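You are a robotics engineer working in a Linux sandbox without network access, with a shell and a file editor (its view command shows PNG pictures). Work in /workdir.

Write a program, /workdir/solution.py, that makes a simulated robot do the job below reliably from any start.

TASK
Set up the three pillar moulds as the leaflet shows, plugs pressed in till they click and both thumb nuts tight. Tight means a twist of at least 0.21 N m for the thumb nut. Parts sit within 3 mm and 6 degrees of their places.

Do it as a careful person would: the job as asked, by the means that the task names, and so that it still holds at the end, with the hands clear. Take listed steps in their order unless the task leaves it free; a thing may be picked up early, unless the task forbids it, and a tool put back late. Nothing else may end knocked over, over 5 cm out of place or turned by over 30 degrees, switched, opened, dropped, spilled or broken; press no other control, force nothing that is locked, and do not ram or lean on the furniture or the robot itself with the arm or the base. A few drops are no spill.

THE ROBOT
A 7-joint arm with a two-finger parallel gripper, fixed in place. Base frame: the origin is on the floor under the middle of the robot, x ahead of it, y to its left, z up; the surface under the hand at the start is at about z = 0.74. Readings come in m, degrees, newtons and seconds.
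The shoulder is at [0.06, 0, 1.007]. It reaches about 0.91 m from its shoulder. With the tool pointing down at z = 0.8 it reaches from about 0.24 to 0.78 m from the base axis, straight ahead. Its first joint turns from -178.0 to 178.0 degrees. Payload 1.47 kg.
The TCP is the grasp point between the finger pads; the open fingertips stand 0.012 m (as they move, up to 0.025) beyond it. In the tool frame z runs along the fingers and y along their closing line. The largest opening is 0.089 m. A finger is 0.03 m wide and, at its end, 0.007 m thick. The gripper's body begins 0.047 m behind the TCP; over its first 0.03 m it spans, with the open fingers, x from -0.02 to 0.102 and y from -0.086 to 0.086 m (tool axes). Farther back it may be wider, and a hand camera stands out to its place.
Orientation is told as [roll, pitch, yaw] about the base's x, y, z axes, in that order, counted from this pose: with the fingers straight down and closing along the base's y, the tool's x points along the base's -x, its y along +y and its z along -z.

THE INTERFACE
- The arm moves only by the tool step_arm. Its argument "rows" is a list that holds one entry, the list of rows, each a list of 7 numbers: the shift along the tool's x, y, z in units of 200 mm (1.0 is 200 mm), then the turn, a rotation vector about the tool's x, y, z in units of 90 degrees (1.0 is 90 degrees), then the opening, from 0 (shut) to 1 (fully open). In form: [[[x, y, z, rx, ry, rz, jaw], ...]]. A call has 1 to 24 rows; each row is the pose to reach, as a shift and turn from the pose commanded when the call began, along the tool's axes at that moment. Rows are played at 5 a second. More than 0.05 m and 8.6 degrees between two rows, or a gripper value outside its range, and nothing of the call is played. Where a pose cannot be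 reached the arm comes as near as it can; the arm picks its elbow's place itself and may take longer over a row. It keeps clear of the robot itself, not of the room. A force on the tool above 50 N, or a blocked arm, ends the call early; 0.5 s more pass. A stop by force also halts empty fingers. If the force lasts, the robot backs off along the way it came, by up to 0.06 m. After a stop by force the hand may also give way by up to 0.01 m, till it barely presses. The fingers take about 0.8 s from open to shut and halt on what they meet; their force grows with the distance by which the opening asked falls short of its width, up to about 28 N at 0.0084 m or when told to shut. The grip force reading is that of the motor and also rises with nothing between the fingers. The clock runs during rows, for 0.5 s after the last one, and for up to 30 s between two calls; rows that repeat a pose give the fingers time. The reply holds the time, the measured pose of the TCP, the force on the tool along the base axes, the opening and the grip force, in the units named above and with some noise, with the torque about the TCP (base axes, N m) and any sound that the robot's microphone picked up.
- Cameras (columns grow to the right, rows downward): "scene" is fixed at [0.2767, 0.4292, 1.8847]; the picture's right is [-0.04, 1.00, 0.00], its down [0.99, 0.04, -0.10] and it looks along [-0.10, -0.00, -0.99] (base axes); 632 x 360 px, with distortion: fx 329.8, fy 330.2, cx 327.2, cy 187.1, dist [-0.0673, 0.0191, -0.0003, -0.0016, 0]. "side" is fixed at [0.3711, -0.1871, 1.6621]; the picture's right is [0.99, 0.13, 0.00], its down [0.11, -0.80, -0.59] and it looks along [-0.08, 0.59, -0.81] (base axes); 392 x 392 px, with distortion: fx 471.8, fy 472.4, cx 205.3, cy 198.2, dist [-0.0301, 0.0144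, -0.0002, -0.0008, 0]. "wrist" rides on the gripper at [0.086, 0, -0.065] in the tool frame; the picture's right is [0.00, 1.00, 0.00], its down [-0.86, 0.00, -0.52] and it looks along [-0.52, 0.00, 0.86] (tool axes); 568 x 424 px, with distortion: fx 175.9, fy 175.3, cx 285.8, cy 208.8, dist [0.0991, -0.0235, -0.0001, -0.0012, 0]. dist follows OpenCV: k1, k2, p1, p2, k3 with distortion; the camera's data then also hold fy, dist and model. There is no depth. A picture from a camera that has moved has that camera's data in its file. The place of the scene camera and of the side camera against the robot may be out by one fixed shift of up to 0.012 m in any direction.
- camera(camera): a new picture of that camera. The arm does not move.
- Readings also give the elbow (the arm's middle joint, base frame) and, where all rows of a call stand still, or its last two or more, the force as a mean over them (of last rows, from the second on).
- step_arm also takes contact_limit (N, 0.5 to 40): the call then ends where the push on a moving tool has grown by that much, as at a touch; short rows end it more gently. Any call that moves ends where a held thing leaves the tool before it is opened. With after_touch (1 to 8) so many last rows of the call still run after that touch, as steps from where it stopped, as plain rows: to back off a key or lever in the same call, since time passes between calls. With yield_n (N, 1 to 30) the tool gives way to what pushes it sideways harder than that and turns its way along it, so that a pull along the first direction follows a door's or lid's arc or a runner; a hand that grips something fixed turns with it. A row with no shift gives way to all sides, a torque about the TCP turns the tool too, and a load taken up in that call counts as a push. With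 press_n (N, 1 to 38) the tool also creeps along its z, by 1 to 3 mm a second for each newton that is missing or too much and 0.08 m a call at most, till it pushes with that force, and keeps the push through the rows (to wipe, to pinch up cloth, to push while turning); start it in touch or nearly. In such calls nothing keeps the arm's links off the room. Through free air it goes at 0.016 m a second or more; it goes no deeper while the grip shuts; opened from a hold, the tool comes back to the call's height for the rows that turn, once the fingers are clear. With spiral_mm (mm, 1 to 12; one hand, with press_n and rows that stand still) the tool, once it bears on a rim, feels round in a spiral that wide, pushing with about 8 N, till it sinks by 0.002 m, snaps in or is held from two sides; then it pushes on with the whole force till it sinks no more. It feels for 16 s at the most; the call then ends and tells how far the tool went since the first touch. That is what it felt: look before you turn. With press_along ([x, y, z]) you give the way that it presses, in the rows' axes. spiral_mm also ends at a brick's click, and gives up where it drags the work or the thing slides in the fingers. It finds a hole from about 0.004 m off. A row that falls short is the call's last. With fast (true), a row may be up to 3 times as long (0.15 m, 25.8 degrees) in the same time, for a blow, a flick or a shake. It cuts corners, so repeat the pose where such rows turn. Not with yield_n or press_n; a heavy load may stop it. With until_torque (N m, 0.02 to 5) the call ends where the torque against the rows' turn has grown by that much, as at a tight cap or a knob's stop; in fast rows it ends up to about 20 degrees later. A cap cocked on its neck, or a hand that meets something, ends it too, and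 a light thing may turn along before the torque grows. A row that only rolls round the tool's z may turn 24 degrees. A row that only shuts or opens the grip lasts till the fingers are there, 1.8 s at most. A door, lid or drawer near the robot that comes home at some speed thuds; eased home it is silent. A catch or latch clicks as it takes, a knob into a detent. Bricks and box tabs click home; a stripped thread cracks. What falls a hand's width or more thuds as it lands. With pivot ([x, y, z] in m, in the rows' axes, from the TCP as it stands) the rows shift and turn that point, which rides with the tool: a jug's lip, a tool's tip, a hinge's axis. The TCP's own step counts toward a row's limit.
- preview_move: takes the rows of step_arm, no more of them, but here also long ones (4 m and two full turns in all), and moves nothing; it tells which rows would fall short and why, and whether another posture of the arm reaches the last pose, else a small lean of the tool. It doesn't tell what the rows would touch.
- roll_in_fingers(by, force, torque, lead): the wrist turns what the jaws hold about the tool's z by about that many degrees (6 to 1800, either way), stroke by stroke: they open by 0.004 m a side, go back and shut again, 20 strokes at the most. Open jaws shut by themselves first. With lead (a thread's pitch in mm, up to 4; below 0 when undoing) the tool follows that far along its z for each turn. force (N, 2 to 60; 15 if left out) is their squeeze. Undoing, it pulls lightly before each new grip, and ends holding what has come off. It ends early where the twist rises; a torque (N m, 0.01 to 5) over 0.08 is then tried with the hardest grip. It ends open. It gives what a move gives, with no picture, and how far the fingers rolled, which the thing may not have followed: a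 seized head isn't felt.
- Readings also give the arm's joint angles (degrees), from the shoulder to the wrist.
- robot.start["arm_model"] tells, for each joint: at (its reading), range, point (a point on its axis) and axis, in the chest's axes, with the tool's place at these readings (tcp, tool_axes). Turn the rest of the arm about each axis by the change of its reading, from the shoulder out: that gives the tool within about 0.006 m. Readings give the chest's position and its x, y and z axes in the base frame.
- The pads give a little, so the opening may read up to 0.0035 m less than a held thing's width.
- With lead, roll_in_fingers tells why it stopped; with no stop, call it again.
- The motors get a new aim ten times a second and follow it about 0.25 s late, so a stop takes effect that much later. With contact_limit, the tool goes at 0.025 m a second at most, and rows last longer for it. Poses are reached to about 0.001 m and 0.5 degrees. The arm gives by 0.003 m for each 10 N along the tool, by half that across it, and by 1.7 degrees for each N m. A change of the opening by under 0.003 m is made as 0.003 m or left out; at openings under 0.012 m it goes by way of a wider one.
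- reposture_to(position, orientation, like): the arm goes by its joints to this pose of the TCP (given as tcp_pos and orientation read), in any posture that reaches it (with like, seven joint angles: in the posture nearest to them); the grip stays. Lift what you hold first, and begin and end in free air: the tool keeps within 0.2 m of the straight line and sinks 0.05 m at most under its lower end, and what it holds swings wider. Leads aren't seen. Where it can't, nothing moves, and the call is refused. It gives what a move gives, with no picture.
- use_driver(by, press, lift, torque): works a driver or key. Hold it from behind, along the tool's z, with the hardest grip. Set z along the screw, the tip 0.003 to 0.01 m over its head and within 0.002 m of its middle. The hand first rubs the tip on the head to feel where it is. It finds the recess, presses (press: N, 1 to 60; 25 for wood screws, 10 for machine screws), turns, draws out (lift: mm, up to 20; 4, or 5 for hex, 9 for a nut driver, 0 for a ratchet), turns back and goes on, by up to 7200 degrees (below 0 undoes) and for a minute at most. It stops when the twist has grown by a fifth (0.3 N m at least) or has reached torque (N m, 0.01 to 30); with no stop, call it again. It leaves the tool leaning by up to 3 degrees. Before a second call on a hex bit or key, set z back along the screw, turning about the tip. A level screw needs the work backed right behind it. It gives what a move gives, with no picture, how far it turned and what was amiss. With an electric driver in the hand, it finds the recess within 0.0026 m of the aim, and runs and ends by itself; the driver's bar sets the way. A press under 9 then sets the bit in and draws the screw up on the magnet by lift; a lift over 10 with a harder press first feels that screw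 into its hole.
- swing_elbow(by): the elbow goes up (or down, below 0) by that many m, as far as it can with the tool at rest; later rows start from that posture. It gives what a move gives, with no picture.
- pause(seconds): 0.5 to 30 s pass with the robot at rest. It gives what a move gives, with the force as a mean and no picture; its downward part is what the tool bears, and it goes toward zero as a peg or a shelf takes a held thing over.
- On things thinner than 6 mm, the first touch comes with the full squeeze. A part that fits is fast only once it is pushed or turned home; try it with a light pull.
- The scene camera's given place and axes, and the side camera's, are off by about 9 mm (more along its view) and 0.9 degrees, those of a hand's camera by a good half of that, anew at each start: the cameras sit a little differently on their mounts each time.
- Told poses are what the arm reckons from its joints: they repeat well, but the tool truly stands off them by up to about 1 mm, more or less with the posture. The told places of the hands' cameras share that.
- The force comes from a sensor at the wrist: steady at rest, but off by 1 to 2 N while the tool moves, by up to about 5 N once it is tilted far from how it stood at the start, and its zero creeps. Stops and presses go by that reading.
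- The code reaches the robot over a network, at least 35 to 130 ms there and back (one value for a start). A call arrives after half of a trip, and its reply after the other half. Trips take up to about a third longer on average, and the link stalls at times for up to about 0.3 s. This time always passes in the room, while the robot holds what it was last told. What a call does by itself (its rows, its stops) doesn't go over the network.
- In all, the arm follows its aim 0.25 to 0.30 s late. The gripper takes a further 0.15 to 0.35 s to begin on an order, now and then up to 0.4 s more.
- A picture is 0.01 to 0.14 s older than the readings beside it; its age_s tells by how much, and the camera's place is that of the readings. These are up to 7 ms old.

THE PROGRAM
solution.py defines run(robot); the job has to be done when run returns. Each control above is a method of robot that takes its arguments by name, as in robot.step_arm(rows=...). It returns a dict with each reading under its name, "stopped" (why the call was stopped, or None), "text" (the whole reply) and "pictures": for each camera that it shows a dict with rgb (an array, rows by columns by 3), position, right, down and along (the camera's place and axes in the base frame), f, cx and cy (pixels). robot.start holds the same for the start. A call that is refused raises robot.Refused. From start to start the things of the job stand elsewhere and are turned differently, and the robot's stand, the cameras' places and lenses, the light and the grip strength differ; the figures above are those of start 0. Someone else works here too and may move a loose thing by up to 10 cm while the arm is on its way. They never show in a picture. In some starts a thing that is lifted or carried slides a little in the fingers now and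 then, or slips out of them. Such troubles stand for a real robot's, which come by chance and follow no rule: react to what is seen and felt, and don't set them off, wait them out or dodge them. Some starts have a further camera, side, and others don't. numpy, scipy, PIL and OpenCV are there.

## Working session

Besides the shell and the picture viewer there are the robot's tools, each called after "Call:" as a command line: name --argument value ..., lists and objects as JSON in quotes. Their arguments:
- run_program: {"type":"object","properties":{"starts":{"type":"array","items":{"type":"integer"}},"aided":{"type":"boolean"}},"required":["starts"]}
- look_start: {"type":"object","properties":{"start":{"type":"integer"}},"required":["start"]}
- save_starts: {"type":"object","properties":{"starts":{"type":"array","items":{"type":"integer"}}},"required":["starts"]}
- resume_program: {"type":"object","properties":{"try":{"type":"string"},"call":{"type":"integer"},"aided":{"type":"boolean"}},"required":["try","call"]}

Start 0 reads:
time_s: 0.0
tcp_pos: [0.1499, 0.4187, 1.135]
orientation: [0.0, -0.1, 0.1]
contact_force: [0.0, 0.0, 0.0]
wrist_torque: [0.0, 0.0, 0.0]
grip_width: 0.0888
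gripper_force: 0.0
joint angles: [76.2, -8.3, 1.5, 98.3, 0.1, 90.0, -102.4]
elbow: [0.0611, 0.0099, 1.305]
chest position: [-0.0001, 0.0, 1.0071]
chest axes: [[1.0, 0.0, 0.0], [0.0, 1.0, 0.0], [0.0, 0.0, 1.0]]
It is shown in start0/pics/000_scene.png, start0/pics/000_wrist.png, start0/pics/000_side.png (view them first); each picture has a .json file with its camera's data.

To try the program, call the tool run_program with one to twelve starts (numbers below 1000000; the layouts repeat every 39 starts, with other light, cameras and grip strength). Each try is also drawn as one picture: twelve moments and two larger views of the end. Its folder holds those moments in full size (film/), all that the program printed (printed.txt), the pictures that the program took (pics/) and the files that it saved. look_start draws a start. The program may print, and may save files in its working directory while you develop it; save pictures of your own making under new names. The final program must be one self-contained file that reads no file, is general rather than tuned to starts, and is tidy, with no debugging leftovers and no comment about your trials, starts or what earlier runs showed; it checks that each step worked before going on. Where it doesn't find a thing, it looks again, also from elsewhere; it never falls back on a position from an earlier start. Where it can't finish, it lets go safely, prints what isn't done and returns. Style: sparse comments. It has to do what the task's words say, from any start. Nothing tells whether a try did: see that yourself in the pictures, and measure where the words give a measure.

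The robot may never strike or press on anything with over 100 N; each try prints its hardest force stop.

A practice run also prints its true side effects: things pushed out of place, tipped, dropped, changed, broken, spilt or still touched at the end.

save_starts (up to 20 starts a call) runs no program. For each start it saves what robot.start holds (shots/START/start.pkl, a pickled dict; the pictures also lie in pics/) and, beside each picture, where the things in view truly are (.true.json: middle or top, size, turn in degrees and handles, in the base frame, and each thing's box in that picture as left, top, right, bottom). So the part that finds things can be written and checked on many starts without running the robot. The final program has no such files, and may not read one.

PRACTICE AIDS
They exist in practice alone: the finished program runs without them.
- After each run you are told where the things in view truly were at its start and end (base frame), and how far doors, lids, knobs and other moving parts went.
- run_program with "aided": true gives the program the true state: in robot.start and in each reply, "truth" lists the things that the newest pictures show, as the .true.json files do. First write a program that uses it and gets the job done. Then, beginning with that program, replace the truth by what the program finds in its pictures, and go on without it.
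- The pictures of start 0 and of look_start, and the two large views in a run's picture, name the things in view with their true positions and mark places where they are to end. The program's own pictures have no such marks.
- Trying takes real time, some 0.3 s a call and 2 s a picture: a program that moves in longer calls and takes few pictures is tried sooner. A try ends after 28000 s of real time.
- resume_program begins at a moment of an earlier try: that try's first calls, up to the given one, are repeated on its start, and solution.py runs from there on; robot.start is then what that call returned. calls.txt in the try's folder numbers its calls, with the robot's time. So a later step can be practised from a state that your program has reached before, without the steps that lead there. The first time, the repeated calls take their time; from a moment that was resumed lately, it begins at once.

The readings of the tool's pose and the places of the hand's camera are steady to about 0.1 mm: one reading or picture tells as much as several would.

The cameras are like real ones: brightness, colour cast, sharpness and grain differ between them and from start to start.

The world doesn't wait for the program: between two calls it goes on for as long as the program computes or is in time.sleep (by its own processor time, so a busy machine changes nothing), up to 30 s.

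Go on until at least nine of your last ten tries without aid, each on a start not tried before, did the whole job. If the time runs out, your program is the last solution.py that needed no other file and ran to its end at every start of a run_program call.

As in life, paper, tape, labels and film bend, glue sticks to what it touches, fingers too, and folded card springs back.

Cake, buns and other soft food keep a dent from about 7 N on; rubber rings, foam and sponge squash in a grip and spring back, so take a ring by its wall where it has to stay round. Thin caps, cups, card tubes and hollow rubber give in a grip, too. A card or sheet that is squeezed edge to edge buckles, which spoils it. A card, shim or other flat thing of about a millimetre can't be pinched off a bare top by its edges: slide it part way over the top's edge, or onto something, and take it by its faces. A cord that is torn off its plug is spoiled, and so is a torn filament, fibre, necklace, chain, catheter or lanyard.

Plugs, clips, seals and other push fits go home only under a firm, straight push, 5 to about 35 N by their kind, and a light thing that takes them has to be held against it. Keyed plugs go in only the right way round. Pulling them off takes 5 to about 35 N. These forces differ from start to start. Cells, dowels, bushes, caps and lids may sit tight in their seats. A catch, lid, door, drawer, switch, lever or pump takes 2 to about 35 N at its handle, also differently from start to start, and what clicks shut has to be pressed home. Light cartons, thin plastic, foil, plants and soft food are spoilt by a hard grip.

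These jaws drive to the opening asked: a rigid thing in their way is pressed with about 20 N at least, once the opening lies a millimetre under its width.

```bash
cd /workdir; ls -laR . | head -50; cat start0/pics/*.json; nproc; free -g; python3 -c "import cv2, scipy, numpy; print(cv2.__version__, scipy.__version__, numpy.__version__)"; pip list 2>/dev/null
```

```text
.:
total 16
drwxr-xr-x  4 agent agent 4096 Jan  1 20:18 .
drwxr-xr-x 22 root  root  4096 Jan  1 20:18 ..
drwxr-xr-x  2 agent agent 4096 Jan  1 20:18 pics
drwxr-xr-x  3 agent agent 4096 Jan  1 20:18 start0

./pics:
total 8
drwxr-xr-x 2 agent agent 4096 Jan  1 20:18 .
drwxr-xr-x 4 agent agent 4096 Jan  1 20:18 ..

./start0:
total 12
drwxr-xr-x 3 agent agent 4096 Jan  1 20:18 .
drwxr-xr-x 4 agent agent 4096 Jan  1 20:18 ..
drwxr-xr-x 2 agent agent 4096 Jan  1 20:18 pics

./start0/pics:
total 936
drwxr-xr-x 2 agent agent   4096 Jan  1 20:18 .
drwxr-xr-x 3 agent agent   4096 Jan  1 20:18 ..
-rw-r--r-- 1 agent agent    278 Jan  1  1970 000_scene.json
-rw-r--r-- 1 agent agent 362265 Jan  1  1970 000_scene.png
-rw-r--r-- 1 agent agent    278 Jan  1  1970 000_side.json
-rw-r--r-- 1 agent agent 255254 Jan  1  1970 000_side.png
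-rw-r--r-- 1 agent agent    277 Jan  1  1970 000_wrist.json
-rw-r--r-- 1 agent agent 315081 Jan  1  1970 000_wrist.png
{"position": [0.2767, 0.4292, 1.8847], "right": [-0.0415, 0.9991, 0.0], "down": [0.9937, 0.0413, -0.1044], "along": [-0.1043, -0.0043, -0.9945], "f": 329.8, "cx": 327.2, "cy": 187.1, "fy": 330.2, "dist": [-0.0673, 0.0191, -0.0003, -0.0016, 0], "model": "radial", "age_s": 0.087}{"position": [0.3711, -0.1871, 1.6621], "right": [0.9911, 0.1334, 0.0], "down": [0.1076, -0.7992, -0.5914], "along": [-0.0789, 0.5861, -0.8064], "f": 471.8, "cx": 205.3, "cy": 198.2, "fy": 472.4, "dist": [-0.0301, 0.0144, -0.0002, -0.0008, 0], "model": "radial", "age_s": 0.097}{"position": [0.0636, 0.4202, 1.2004], "right": [-0.0022, 1.0, -0.0014], "down": [0.8547, 0.0026, 0.5192], "along": [0.5192, -0.0002, -0.8547], "f": 175.9, "cx": 285.8, "cy": 208.8, "fy": 175.3, "dist": [0.0991, -0.0235, -0.0001, -0.0012, 0], "model": "radial", "age_s": 0.096}2
               total        used        free      shared  buff/cache   available
Mem:               3           0           3           0           0           3
Swap:              0           0           0
4.12.0 1.16.1 2.3.5
```

View /workdir/start0/pics/000_scene.png

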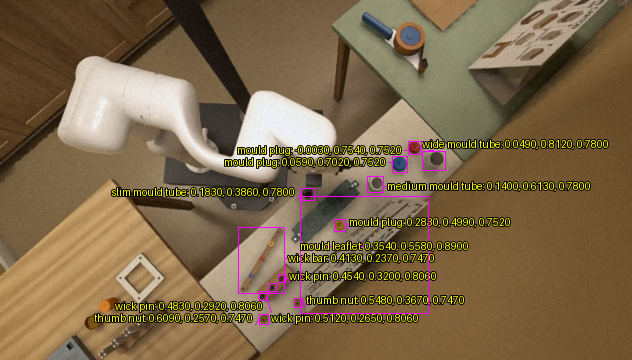

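View /workdir/start0/pics/000_wrist.png

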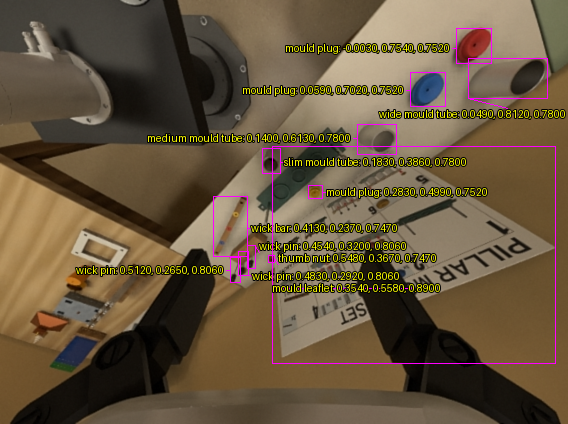

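View /workdir/start0/pics/000_side.png

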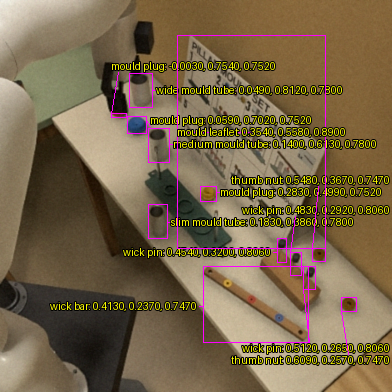

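Call:
save_starts --starts '[0,1,2,3,4,5,6,7,8,9,10,11,12,13,14,15,16,17,18,19]'

```text
shots/0: start.pkl, pics/000_scene.true.json, pics/000_wrist.true.json, pics/000_side.true.json
shots/1: start.pkl, pics/000_scene.true.json, pics/000_wrist.true.json, pics/000_side.true.json
shots/2: start.pkl, pics/000_scene.true.json, pics/000_wrist.true.json, pics/000_side.true.json
shots/3: start.pkl, pics/000_scene.true.json, pics/000_wrist.true.json, pics/000_side.true.json
shots/4: start.pkl, pics/000_scene.true.json, pics/000_wrist.true.json, pics/000_side.true.json
shots/5: start.pkl, pics/000_scene.true.json, pics/000_wrist.true.json, pics/000_side.true.json
shots/6: start.pkl, pics/000_scene.true.json, pics/000_wrist.true.json, pics/000_side.true.json
shots/7: start.pkl, pics/000_scene.true.json, pics/000_wrist.true.json, pics/000_side.true.json
shots/8: start.pkl, pics/000_scene.true.json, pics/000_wrist.true.json, pics/000_side.true.json
shots/9: start.pkl, pics/000_scene.true.json, pics/000_wrist.true.json, pics/000_side.true.json
shots/10: start.pkl, pics/000_scene.true.json, pics/000_wrist.true.json, pics/000_side.true.json
shots/11: start.pkl, pics/000_scene.true.json, pics/000_wrist.true.json, pics/000_side.true.json
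shots/12: start.pkl, pics/000_scene.true.json, pics/000_wrist.true.json, pics/000_side.true.json
shots/13: start.pkl, pics/000_scene.true.json, pics/000_wrist.true.json, pics/000_side.true.json
shots/14: start.pkl, pics/000_scene.true.json, pics/000_wrist.true.json, pics/000_side.true.json
shots/15: start.pkl, pics/000_scene.true.json, pics/000_wrist.true.json, pics/000_side.true.json
shots/16: start.pkl, pics/000_scene.true.json, pics/000_wrist.true.json, pics/000_side.true.json
shots/17: start.pkl, pics/000_scene.true.json, pics/000_wrist.true.json, pics/000_side.true.json
shots/18: start.pkl, pics/000_scene.true.json, pics/000_wrist.true.json, pics/000_side.true.json
shots/19: start.pkl, pics/000_scene.true.json, pics/000_wrist.true.json, pics/000_side.true.json
```

```bash
cd /workdir; ls -R shots | head -40; cat shots/0/pics/*scene*.true.json
```

```text
shots:
0
1
10
11
12
13
14
15
16
17
18
19
2
3
4
5
6
7
8
9

shots/0:
pics
start.pkl

shots/0/pics:
000_scene.json
000_scene.png
000_scene.true.json
000_side.json
000_side.png
000_side.true.json
000_wrist.json
000_wrist.png
000_wrist.true.json

shots/1:
pics
start.pkl
{"time_s": 0.0, "things": [{"name": "slim mould tube", "centre": [0.183, 0.386, 0.78], "size": [0.036, 0.036, 0.08], "yaw": -164.0, "tilt": 0, "foot_top_z": [0.74, 0.82], "box": [301, 188, 314, 200]}, {"name": "wick pin", "centre": [0.454, 0.32, 0.806], "size": [0.015, 0.015, 0.116], "yaw": 136.0, "tilt": 1, "foot_top_z": [0.748, 0.865], "box": [278, 274, 285, 282]}, {"name": "medium mould tube", "centre": [0.14, 0.613, 0.78], "size": [0.044, 0.044, 0.08], "yaw": -107.0, "tilt": 0, "foot_top_z": [0.74, 0.82], "box": [367, 176, 383, 192]}, {"name": "wick pin", "centre": [0.483, 0.292, 0.806], "size": [0.015, 0.015, 0.116], "yaw": 136.0, "tilt": 1, "foot_top_z":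 [0.748, 0.865], "box": [269, 283, 276, 291]}, {"name": "wide mould tube", "centre": [0.049, 0.812, 0.78], "size": [0.052, 0.052, 0.08], "yaw": 61.0, "tilt": 0, "foot_top_z": [0.74, 0.82], "box": [422, 151, 445, 170]}, {"name": "wick pin", "centre": [0.512, 0.265, 0.806], "size": [0.015, 0.015, 0.116], "yaw": 136.0, "tilt": 1, "foot_top_z": [0.748, 0.865], "box": [259, 291, 267, 300]}, {"name": "wick bar", "centre": [0.413, 0.237, 0.747], "size": [0.25, 0.018, 0.014], "yaw": -29.0, "tilt": 0, "foot_top_z": [0.74, 0.754], "box": [238, 227, 284, 293]}, {"name": "mould plug", "centre": [0.283, 0.499, 0.752], "size": [0.038, 0.038, 0.025], "yaw": -29.0, "tilt": 0, "foot_top_z": [0.74, 0.765], "box": [334, 219, 345, 231]}, {"name": "mould plug", "centre": [-0.003, 0.754, 0.752], "size": [0.046, 0.046, 0.025], "yaw": 158.0, "tilt": 0, "foot_top_z": [0.74, 0.765], "box": [408, 141, 421, 154]}, {"name": "mould plug", "centre": [0.059, 0.702, 0.752], "size": [0.054, 0.054, 0.025], "yaw": -157.0, "tilt": 0, "foot_top_z": [0.74, 0.765], "box": [392, 156, 407, 172]}, {"name": "thumb nut", "centre": [0.548, 0.367, 0.747], "size": [0.028, 0.028, 0.015], "yaw": 99.0, "tilt": 0, "foot_top_z": [0.74, 0.755], "box": [294, 298, 302, 307]}, {"name": "thumb nut", "centre": [0.609, 0.257, 0.747], "size": [0.028, 0.028, 0.015], "yaw": -175.0, "tilt": 0, "foot_top_z": [0.74, 0.755], "box": [259, 314, 268, 324]}, {"name": "mould leaflet", "centre": [0.354, 0.558, 0.89], "size": [0.42, 0.095, 0.3], "yaw": -46.0, "tilt": 0, "foot_top_z": [0.74, 1.04], "box": [300, 196, 428, 313]}]}
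```

Call:
save_starts --starts '[20,21,22,23,24,25,26,27,28,29,30,31,32,33,34,35,36,37,38,39]'

```text
shots/20: start.pkl, pics/000_scene.true.json, pics/000_wrist.true.json, pics/000_side.true.json
shots/21: start.pkl, pics/000_scene.true.json, pics/000_wrist.true.json, pics/000_side.true.json
shots/22: start.pkl, pics/000_scene.true.json, pics/000_wrist.true.json, pics/000_side.true.json
shots/23: start.pkl, pics/000_scene.true.json, pics/000_wrist.true.json, pics/000_side.true.json
shots/24: start.pkl, pics/000_scene.true.json, pics/000_wrist.true.json, pics/000_side.true.json
shots/25: start.pkl, pics/000_scene.true.json, pics/000_wrist.true.json, pics/000_side.true.json
shots/26: start.pkl, pics/000_scene.true.json, pics/000_wrist.true.json, pics/000_side.true.json
shots/27: start.pkl, pics/000_scene.true.json, pics/000_wrist.true.json, pics/000_side.true.json
shots/28: start.pkl, pics/000_scene.true.json, pics/000_wrist.true.json, pics/000_side.true.json
shots/29: start.pkl, pics/000_scene.true.json, pics/000_wrist.true.json, pics/000_side.true.json
shots/30: start.pkl, pics/000_scene.true.json, pics/000_wrist.true.json, pics/000_side.true.json
shots/31: start.pkl, pics/000_scene.true.json, pics/000_wrist.true.json, pics/000_side.true.json
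shots/32: start.pkl, pics/000_scene.true.json, pics/000_wrist.true.json, pics/000_side.true.json
shots/33: start.pkl, pics/000_scene.true.json, pics/000_wrist.true.json, pics/000_side.true.json
shots/34: start.pkl, pics/000_scene.true.json, pics/000_wrist.true.json, pics/000_side.true.json
shots/35: start.pkl, pics/000_scene.true.json, pics/000_wrist.true.json, pics/000_side.true.json
shots/36: start.pkl, pics/000_scene.true.json, pics/000_wrist.true.json, pics/000_side.true.json
shots/37: start.pkl, pics/000_scene.true.json, pics/000_wrist.true.json, pics/000_side.true.json
shots/38: start.pkl, pics/000_scene.true.json, pics/000_wrist.true.json, pics/000_side.true.json
shots/39: start.pkl, pics/000_scene.true.json, pics/000_wrist.true.json, pics/000_side.true.json
```

```bash
cd /workdir; cat > ls_starts.py <<'E'
import pickle,json,glob,sys
import numpy as np
for s in range(40):
    d=pickle.load(open(f'shots/{s}/start.pkl','rb'))
    if s==0:
        for k,v in d.items():
            if k!='pictures': print(k,v)
        for k,v in d['pictures'].items(): print(k,{a:(b if a!='rgb' else b.shape) for a,b in v.items()})
    print(s,d['tcp_pos'],d['orientation'],{k:(v['rgb'].shape[:2],v['f'],list(np.round(v['position'],2))) for k,v in d['pictures'].items()})
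E
python3 ls_starts.py | sed 's/np.float64//g'
```

```text
stopped None
text time_s: 0.0
tcp_pos: [0.1499, 0.4187, 1.135]
orientation: [0.0, -0.1, 0.1]
contact_force: [0.0, 0.0, 0.0]
wrist_torque: [0.0, 0.0, 0.0]
grip_width: 0.0888
gripper_force: 0.0
joint angles: [76.2, -8.3, 1.5, 98.3, 0.1, 90.0, -102.4]
elbow: [0.0611, 0.0099, 1.305]
chest position: [-0.0001, 0.0, 1.0071]
chest axes: [[1.0, 0.0, 0.0], [0.0, 1.0, 0.0], [0.0, 0.0, 1.0]]
time_s 0.0
tcp_pos [0.1499, 0.4187, 1.135]
orientation [0.0, -0.1, 0.1]
contact_force [0.0, 0.0, 0.0]
wrist_torque [0.0, 0.0, 0.0]
grip_width 0.0888
gripper_force 0.0
joint angles [76.2, -8.3, 1.5, 98.3, 0.1, 90.0, -102.4]
elbow [0.0611, 0.0099, 1.305]
chest position [-0.0001, 0.0, 1.0071]
chest axes [[1.0, 0.0, 0.0], [0.0, 1.0, 0.0], [0.0, 0.0, 1.0]]
arm_model {'at': [76.23, -8.27, 1.51, 98.34, 0.13, 89.96, -102.4], 'range': [[-175.0, 175.0], [-116.0, 118.0], [-175.0, 175.0], [-3.0, 181.0], [-175.0, 175.0], [-95.0, 178.0], [-175.0, 175.0]], 'point': [[0.06, 0.0, 0.0], [0.06, 0.0, 0.0], [0.05, -0.041, 0.29], [0.061, 0.0098, 0.2975], [0.1335, 0.3446, 0.3746], [0.1335, 0.3446, 0.3746], [0.1498, 0.4188, 0.2776]], 'axis': [[0.0, 0.0, 1.0], [-0.9713, 0.2379, 0.0], [-0.0342, -0.1398, 0.9896], [-0.9771, 0.2125, -0.0038], [0.2125, 0.9772, -0.0011], [-0.9772, 0.2125, -0.0016], [0.0015, -0.0008, -1.0]], 'slides': [False, False, False, False, False, False, False], 'tcp': [0.15, 0.4187, 0.1278], 'tool_axes': [[-1.0, -0.0022, -0.0015], [-0.0022, 1.0, -0.0008], [0.0015, -0.0008, -1.0]]}
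scene {'position': array([0.2767, 0.4292, 1.8847]), 'right': array([-0.0415,  0.9991,  0.    ]), 'down': array([ 0.9937,  0.0413, -0.1044]), 'along': array([-0.1043, -0.0043, -0.9945]), 'f': 329.8, 'cx': 327.2, 'cy': 187.1, 'fy': 330.2, 'dist': array([-0.0673,  0.0191, -0.0003, -0.0016,  0.    ]), 'model': 'radial', 'age_s': 0.087, 'rgb': (360, 632, 3)}
wrist {'position': array([0.0636, 0.4202, 1.2004]), 'right': array([-0.0022,  1.    , -0.0014]), 'down': array([0.8547, 0.0026, 0.5192]), 'along': array([ 5.192e-01, -2.000e-04, -8.547e-01]), 'f': 175.9, 'cx': 285.8, 'cy': 208.8, 'fy': 175.3, 'dist': array([ 0.0991, -0.0235, -0.0001, -0.0012,  0.    ]), 'model': 'radial', 'age_s': 0.096, 'rgb': (424, 568, 3)}
side {'position': array([ 0.3711, -0.1871,  1.6621]), 'right': array([0.9911, 0.1334, 0.    ]), 'down': array([ 0.1076, -0.7992, -0.5914]), 'along': array([-0.0789,  0.5861, -0.8064]), 'f': 471.8, 'cx': 205.3, 'cy': 198.2, 'fy': 472.4, 'dist': array([-0.0301,  0.0144, -0.0002, -0.0008,  0.    ]), 'model': 'radial', 'age_s': 0.097, 'rgb': (392, 392, 3)}
0 [0.1499, 0.4187, 1.135] [0.0, -0.1, 0.1] {'scene': ((360, 632), 329.8, [(0.28), (0.43), (1.88)]), 'wrist': ((424, 568), 175.9, [(0.06), (0.42), (1.2)]), 'side': ((392, 392), 471.8, [(0.37), (-0.19), (1.66)])}
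1 [0.0358, 0.3766, 1.1365] [0.1, 0.0, 0.1] {'scene': ((360, 632), 387.5, [(0.0), (0.26), (1.81)]), 'wrist': ((424, 568), 175.9, [(-0.05), (0.38), (1.2)]), 'side': ((392, 392), 437.5, [(0.39), (-0.35), (1.52)])}
2 [0.1284, 0.3694, 1.1068] [0.0, 0.0, 0.0] {'scene': ((360, 632), 317.2, [(0.53), (0.31), (1.8)]), 'wrist': ((424, 568), 175.9, [(0.04), (0.37), (1.17)]), 'side': ((392, 392), 434.0, [(0.36), (-0.33), (1.44)])}
3 [0.3679, 0.1333, 1.1168] [0.1, 0.0, 0.0] {'scene': ((360, 632), 463.2, [(0.19), (-0.24), (2.17)]), 'wrist': ((424, 568), 175.9, [(0.28), (0.13), (1.18)]), 'side': ((392, 392), 477.6, [(0.47), (-0.44), (1.61)])}
4 [0.2722, 0.3565, 1.0525] [0.0, 0.0, 0.0] {'scene': ((360, 632), 463.2, [(0.04), (0.02), (2.14)]), 'wrist': ((424, 568), 175.9, [(0.19), (0.36), (1.12)]), 'side': ((392, 392), 417.7, [(0.61), (-0.36), (1.47)])}
5 [0.3915, 0.3446, 1.0827] [0.0, 0.0, 0.0] {'scene': ((360, 632), 401.5, [(0.29), (0.39), (2.19)]), 'wrist': ((424, 568), 175.9, [(0.31), (0.35), (1.15)]), 'side': ((392, 392), 415.6, [(-0.44), (0.31), (1.44)])}
6 [0.0986, 0.4725, 1.0833] [0.0, 0.0, 0.0] {'scene': ((360, 632), 327.9, [(0.5), (0.07), (1.88)]), 'wrist': ((424, 568), 175.9, [(0.01), (0.47), (1.15)]), 'side': ((392, 392), 520.0, [(0.67), (-1.15), (1.86)])}
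7 [0.3835, -0.0787, 1.0645] [0.0, 0.0, 0.0] {'scene': ((360, 632), 433.5, [(0.26), (-0.2), (1.85)]), 'wrist': ((424, 568), 175.9, [(0.3), (-0.08), (1.13)]), 'side': ((392, 392), 432.6, [(-0.5), (0.33), (1.55)])}
8 [0.3553, 0.3986, 1.1364] [0.0, 0.0, 0.0] {'scene': ((360, 632), 345.5, [(-0.02), (0.45), (1.85)]), 'wrist': ((424, 568), 175.9, [(0.27), (0.4), (1.2)]), 'side': ((392, 392), 520.0, [(0.64), (-1.07), (1.96)])}
9 [0.4242, 0.1763, 1.053] [-0.1, 0.0, 0.0] {'scene': ((360, 632), 463.2, [(0.24), (0.07), (1.92)]), 'wrist': ((424, 568), 175.9, [(0.34), (0.18), (1.12)]), 'side': ((392, 392), 480.0, [(-0.1), (-0.65), (1.49)])}
10 [0.3053, 0.2413, 1.037] [0.0, 0.0, 0.0] {'scene': ((360, 632), 463.2, [(0.07), (0.03), (1.86)]), 'wrist': ((424, 568), 175.9, [(0.22), (0.24), (1.1)]), 'side': ((392, 392), 451.3, [(-0.43), (0.37), (1.61)])}
11 [0.0983, 0.5075, 1.0901] [0.0, 0.0, 0.0] {'scene': ((360, 632), 463.2, [(-0.02), (0.3), (2.21)]), 'wrist': ((424, 568), 175.9, [(0.01), (0.51), (1.16)]), 'side': ((392, 392), 425.1, [(0.45), (-0.41), (1.39)])}
12 [0.3871, 0.0394, 1.0755] [-0.1, -0.3, 0.2] {'scene': ((360, 632), 463.2, [(0.18), (-0.02), (1.88)]), 'wrist': ((424, 568), 175.9, [(0.3), (0.04), (1.14)]), 'side': ((392, 392), 520.0, [(-0.21), (0.71), (1.77)])}
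13 [0.3198, 0.3825, 1.0351] [0.0, 0.0, 0.0] {'scene': ((360, 632), 334.9, [(0.17), (-0.05), (1.8)]), 'wrist': ((424, 568), 175.9, [(0.23), (0.38), (1.1)]), 'side': ((392, 392), 520.0, [(-0.0), (0.73), (1.98)])}
14 [0.3601, 0.3942, 1.0983] [0.0, 0.0, 0.0] {'scene': ((360, 632), 463.2, [(0.08), (-0.14), (2.12)]), 'wrist': ((424, 568), 175.9, [(0.27), (0.4), (1.16)]), 'side': ((392, 392), 414.5, [(0.43), (-0.44), (1.48)])}
15 [0.4106, -0.2688, 1.1139] [0.0, 0.0, 0.0] {'scene': ((360, 632), 463.2, [(-0.02), (0.23), (1.83)]), 'wrist': ((424, 568), 175.9, [(0.32), (-0.27), (1.18)]), 'side': ((392, 392), 410.1, [(0.02), (-0.7), (1.51)])}
16 [0.4434, -0.2977, 1.0504] [0.0, 0.0, 0.2] {'scene': ((360, 632), 463.2, [(0.02), (0.17), (1.9)]), 'wrist': ((424, 568), 175.9, [(0.36), (-0.3), (1.12)]), 'side': ((392, 392), 434.3, [(-0.08), (0.76), (1.56)])}
17 [0.4106, 0.155, 1.1397] [0.1, 0.0, 0.1] {'scene': ((360, 632), 380.5, [(0.23), (-0.36), (1.82)]), 'wrist': ((424, 568), 175.9, [(0.32), (0.16), (1.21)]), 'side': ((392, 392), 520.0, [(-0.19), (-1.29), (1.98)])}
18 [0.4682, 0.2569, 1.1352] [0.0, 0.0, 0.0] {'scene': ((360, 632), 463.2, [(0.04), (-0.15), (2.2)]), 'wrist': ((424, 568), 175.9, [(0.38), (0.26), (1.2)]), 'side': ((392, 392), 370.3, [(-0.41), (0.39), (1.65)])}
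19 [0.3082, 0.4149, 1.0478] [0.1, 0.0, 0.0] {'scene': ((360, 632), 449.9, [(0.41), (0.04), (2.2)]), 'wrist': ((424, 568), 175.9, [(0.22), (0.42), (1.11)]), 'side': ((392, 392), 520.0, [(0.56), (-0.77), (1.57)])}
20 [0.3895, -0.0465, 1.0842] [-0.1, 0.0, 0.0] {'scene': ((360, 632), 395.1, [(0.5), (-0.43), (1.89)]), 'wrist': ((424, 568), 175.9, [(0.3), (-0.04), (1.15)]), 'side': ((392, 392), 457.5, [(-0.31), (-0.44), (1.52)])}
21 [0.0354, 0.4206, 1.0848] [0.0, 0.0, 0.0] {'scene': ((360, 632), 375.7, [(0.2), (0.09), (1.85)]), 'wrist': ((424, 568), 175.9, [(-0.05), (0.42), (1.15)]), 'side': ((392, 392), 461.0, [(0.32), (-0.42), (1.53)])}
22 [0.288, 0.4382, 1.1343] [0.0, 0.0, 0.0] {'scene': ((360, 632), 463.2, [(0.11), (0.11), (1.84)]), 'wrist': ((424, 568), 175.9, [(0.2), (0.44), (1.2)]), 'side': ((392, 392), 378.2, [(-0.47), (0.46), (1.49)])}
23 [0.4791, -0.2229, 1.1059] [0.0, 0.0, 0.0] {'scene': ((360, 632), 463.2, [(0.11), (0.16), (1.84)]), 'wrist': ((424, 568), 175.9, [(0.39), (-0.22), (1.17)]), 'side': ((392, 392), 413.9, [(-0.02), (-0.56), (1.46)])}
24 [0.3891, 0.2501, 1.0672] [-0.1, 0.0, 0.0] {'scene': ((360, 632), 343.0, [(0.43), (-0.22), (1.85)]), 'wrist': ((424, 568), 175.9, [(0.3), (0.25), (1.13)]), 'side': ((392, 392), 432.8, [(-0.05), (-0.64), (1.55)])}
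25 [0.2758, 0.4425, 1.0945] [0.0, 0.0, 0.0] {'scene': ((360, 632), 463.2, [(0.65), (0.16), (2.12)]), 'wrist': ((424, 568), 175.9, [(0.19), (0.44), (1.16)]), 'side': ((392, 392), 520.0, [(0.75), (-0.65), (1.55)])}
26 [0.4274, 0.2384, 1.0906] [0.0, 0.0, 0.0] {'scene': ((360, 632), 463.2, [(-0.05), (0.15), (1.84)]), 'wrist': ((424, 568), 175.9, [(0.34), (0.24), (1.16)]), 'side': ((392, 392), 520.0, [(-0.68), (0.54), (1.8)])}
27 [0.3529, 0.2995, 1.1318] [0.0, 0.0, 0.0] {'scene': ((360, 632), 463.2, [(-0.02), (0.27), (1.84)]), 'wrist': ((424, 568), 175.9, [(0.27), (0.3), (1.2)]), 'side': ((392, 392), 520.0, [(-0.7), (0.72), (1.76)])}
28 [0.4559, 0.0663, 1.0537] [-0.1, 0.0, 0.1] {'scene': ((360, 632), 358.3, [(0.18), (-0.19), (1.87)]), 'wrist': ((424, 568), 175.9, [(0.37), (0.07), (1.12)]), 'side': ((392, 392), 395.2, [(0.09), (0.54), (1.7)])}
29 [0.0791, 0.4238, 1.1022] [0.0, -0.1, 0.0] {'scene': ((360, 632), 350.0, [(0.46), (0.18), (1.79)]), 'wrist': ((424, 568), 175.9, [(-0.01), (0.43), (1.17)]), 'side': ((392, 392), 520.0, [(0.46), (-0.68), (1.6)])}
30 [0.2227, 0.3668, 1.0432] [0.0, 0.0, 0.0] {'scene': ((360, 632), 463.2, [(-0.13), (0.19), (2.17)]), 'wrist': ((424, 568), 175.9, [(0.14), (0.37), (1.11)]), 'side': ((392, 392), 398.5, [(0.46), (-0.37), (1.64)])}
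31 [0.238, 0.3331, 1.1104] [0.0, 0.0, 0.0] {'scene': ((360, 632), 348.6, [(0.13), (0.41), (1.81)]), 'wrist': ((424, 568), 175.9, [(0.15), (0.33), (1.18)]), 'side': ((392, 392), 392.1, [(0.06), (0.88), (1.42)])}
32 [0.3081, 0.3823, 1.1028] [-0.1, 0.0, 0.1] {'scene': ((360, 632), 463.2, [(0.0), (0.05), (2.19)]), 'wrist': ((424, 568), 175.9, [(0.22), (0.38), (1.17)]), 'side': ((392, 392), 445.0, [(0.57), (-0.36), (1.68)])}
33 [0.4536, 0.0922, 1.048] [0.1, -0.1, 0.0] {'scene': ((360, 632), 463.2, [(0.03), (0.18), (1.87)]), 'wrist': ((424, 568), 175.9, [(0.37), (0.09), (1.11)]), 'side': ((392, 392), 406.4, [(-0.51), (0.53), (1.58)])}
34 [0.3931, 0.0476, 1.1219] [0.0, 0.0, 0.0] {'scene': ((360, 632), 426.9, [(-0.08), (0.23), (1.83)]), 'wrist': ((424, 568), 175.9, [(0.31), (0.05), (1.19)]), 'side': ((392, 392), 520.0, [(-0.8), (0.49), (1.74)])}
35 [0.3811, 0.0922, 1.138] [0.0, 0.0, 0.1] {'scene': ((360, 632), 463.2, [(0.49), (0.18), (1.88)]), 'wrist': ((424, 568), 175.9, [(0.29), (0.09), (1.2)]), 'side': ((392, 392), 464.2, [(0.06), (-0.56), (1.4)])}
36 [0.3893, 0.3656, 1.053] [0.0, 0.0, 0.0] {'scene': ((360, 632), 325.8, [(-0.07), (0.52), (1.83)]), 'wrist': ((424, 568), 175.9, [(0.3), (0.37), (1.12)]), 'side': ((392, 392), 520.0, [(-0.74), (0.37), (1.84)])}
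37 [-0.0784, 0.4561, 1.0871] [0.0, 0.0, 0.0] {'scene': ((360, 632), 319.9, [(0.12), (0.49), (1.86)]), 'wrist': ((424, 568), 175.9, [(-0.17), (0.46), (1.15)]), 'side': ((392, 392), 445.2, [(0.57), (-0.3), (1.45)])}
38 [0.3614, 0.151, 1.1368] [0.0, 0.0, 0.0] {'scene': ((360, 632), 311.5, [(0.41), (0.18), (1.94)]), 'wrist': ((424, 568), 175.9, [(0.27), (0.15), (1.2)]), 'side': ((392, 392), 411.0, [(-0.42), (0.46), (1.64)])}
39 [0.1568, 0.452, 1.0966] [0.0, 0.0, 0.0] {'scene': ((360, 632), 413.9, [(0.26), (0.52), (1.88)]), 'wrist': ((424, 568), 175.9, [(0.07), (0.45), (1.16)]), 'side': ((392, 392), 381.0, [(-0.6), (0.46), (1.47)])}
```

```bash
cd /workdir; cat > mont.py <<'E'
import sys,cv2,numpy as np
def mont(files,out,cols=2,scale=1.0,labels=None):
    ims=[cv2.imread(f) if isinstance(f,str) else f for f in files]
    ims=[cv2.resize(i,None,fx=scale,fy=scale,interpolation=cv2.INTER_CUBIC if scale>1 else cv2.INTER_AREA) for i in ims]
    h=max(i.shape[0] for i in ims);w=max(i.shape[1] for i in ims)
    rows=(len(ims)+cols-1)//cols
    M=np.zeros((rows*h,cols*w,3),np.uint8)
    for k,i in enumerate(ims):
        r,c=divmod(k,cols);M[r*h:r*h+i.shape[0],c*w:c*w+i.shape[1]]=i
        if labels: cv2.putText(M,str(labels[k]),(c*w+4,r*h+16),0,0.55,(0,255,255),2)
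    cv2.imwrite(out,M)
if __name__=='__main__':
    mont(sys.argv[4:],sys.argv[1],int(sys.argv[2]),float(sys.argv[3]))
E
mkdir -p v
python3 -c "
from mont import *
mont([f'shots/{s}/pics/000_wrist.png' for s in range(12)],'v/w0.png',3,1.0,list(range(12)))
mont([f'shots/{s}/pics/000_side.png' for s in range(12)],'v/s0.png',4,1.0,list(range(12)))
mont([f'shots/{s}/pics/000_scene.png' for s in range(12)],'v/c0.png',3,1.0,list(range(12)))
"
```

```text
(no output)
```

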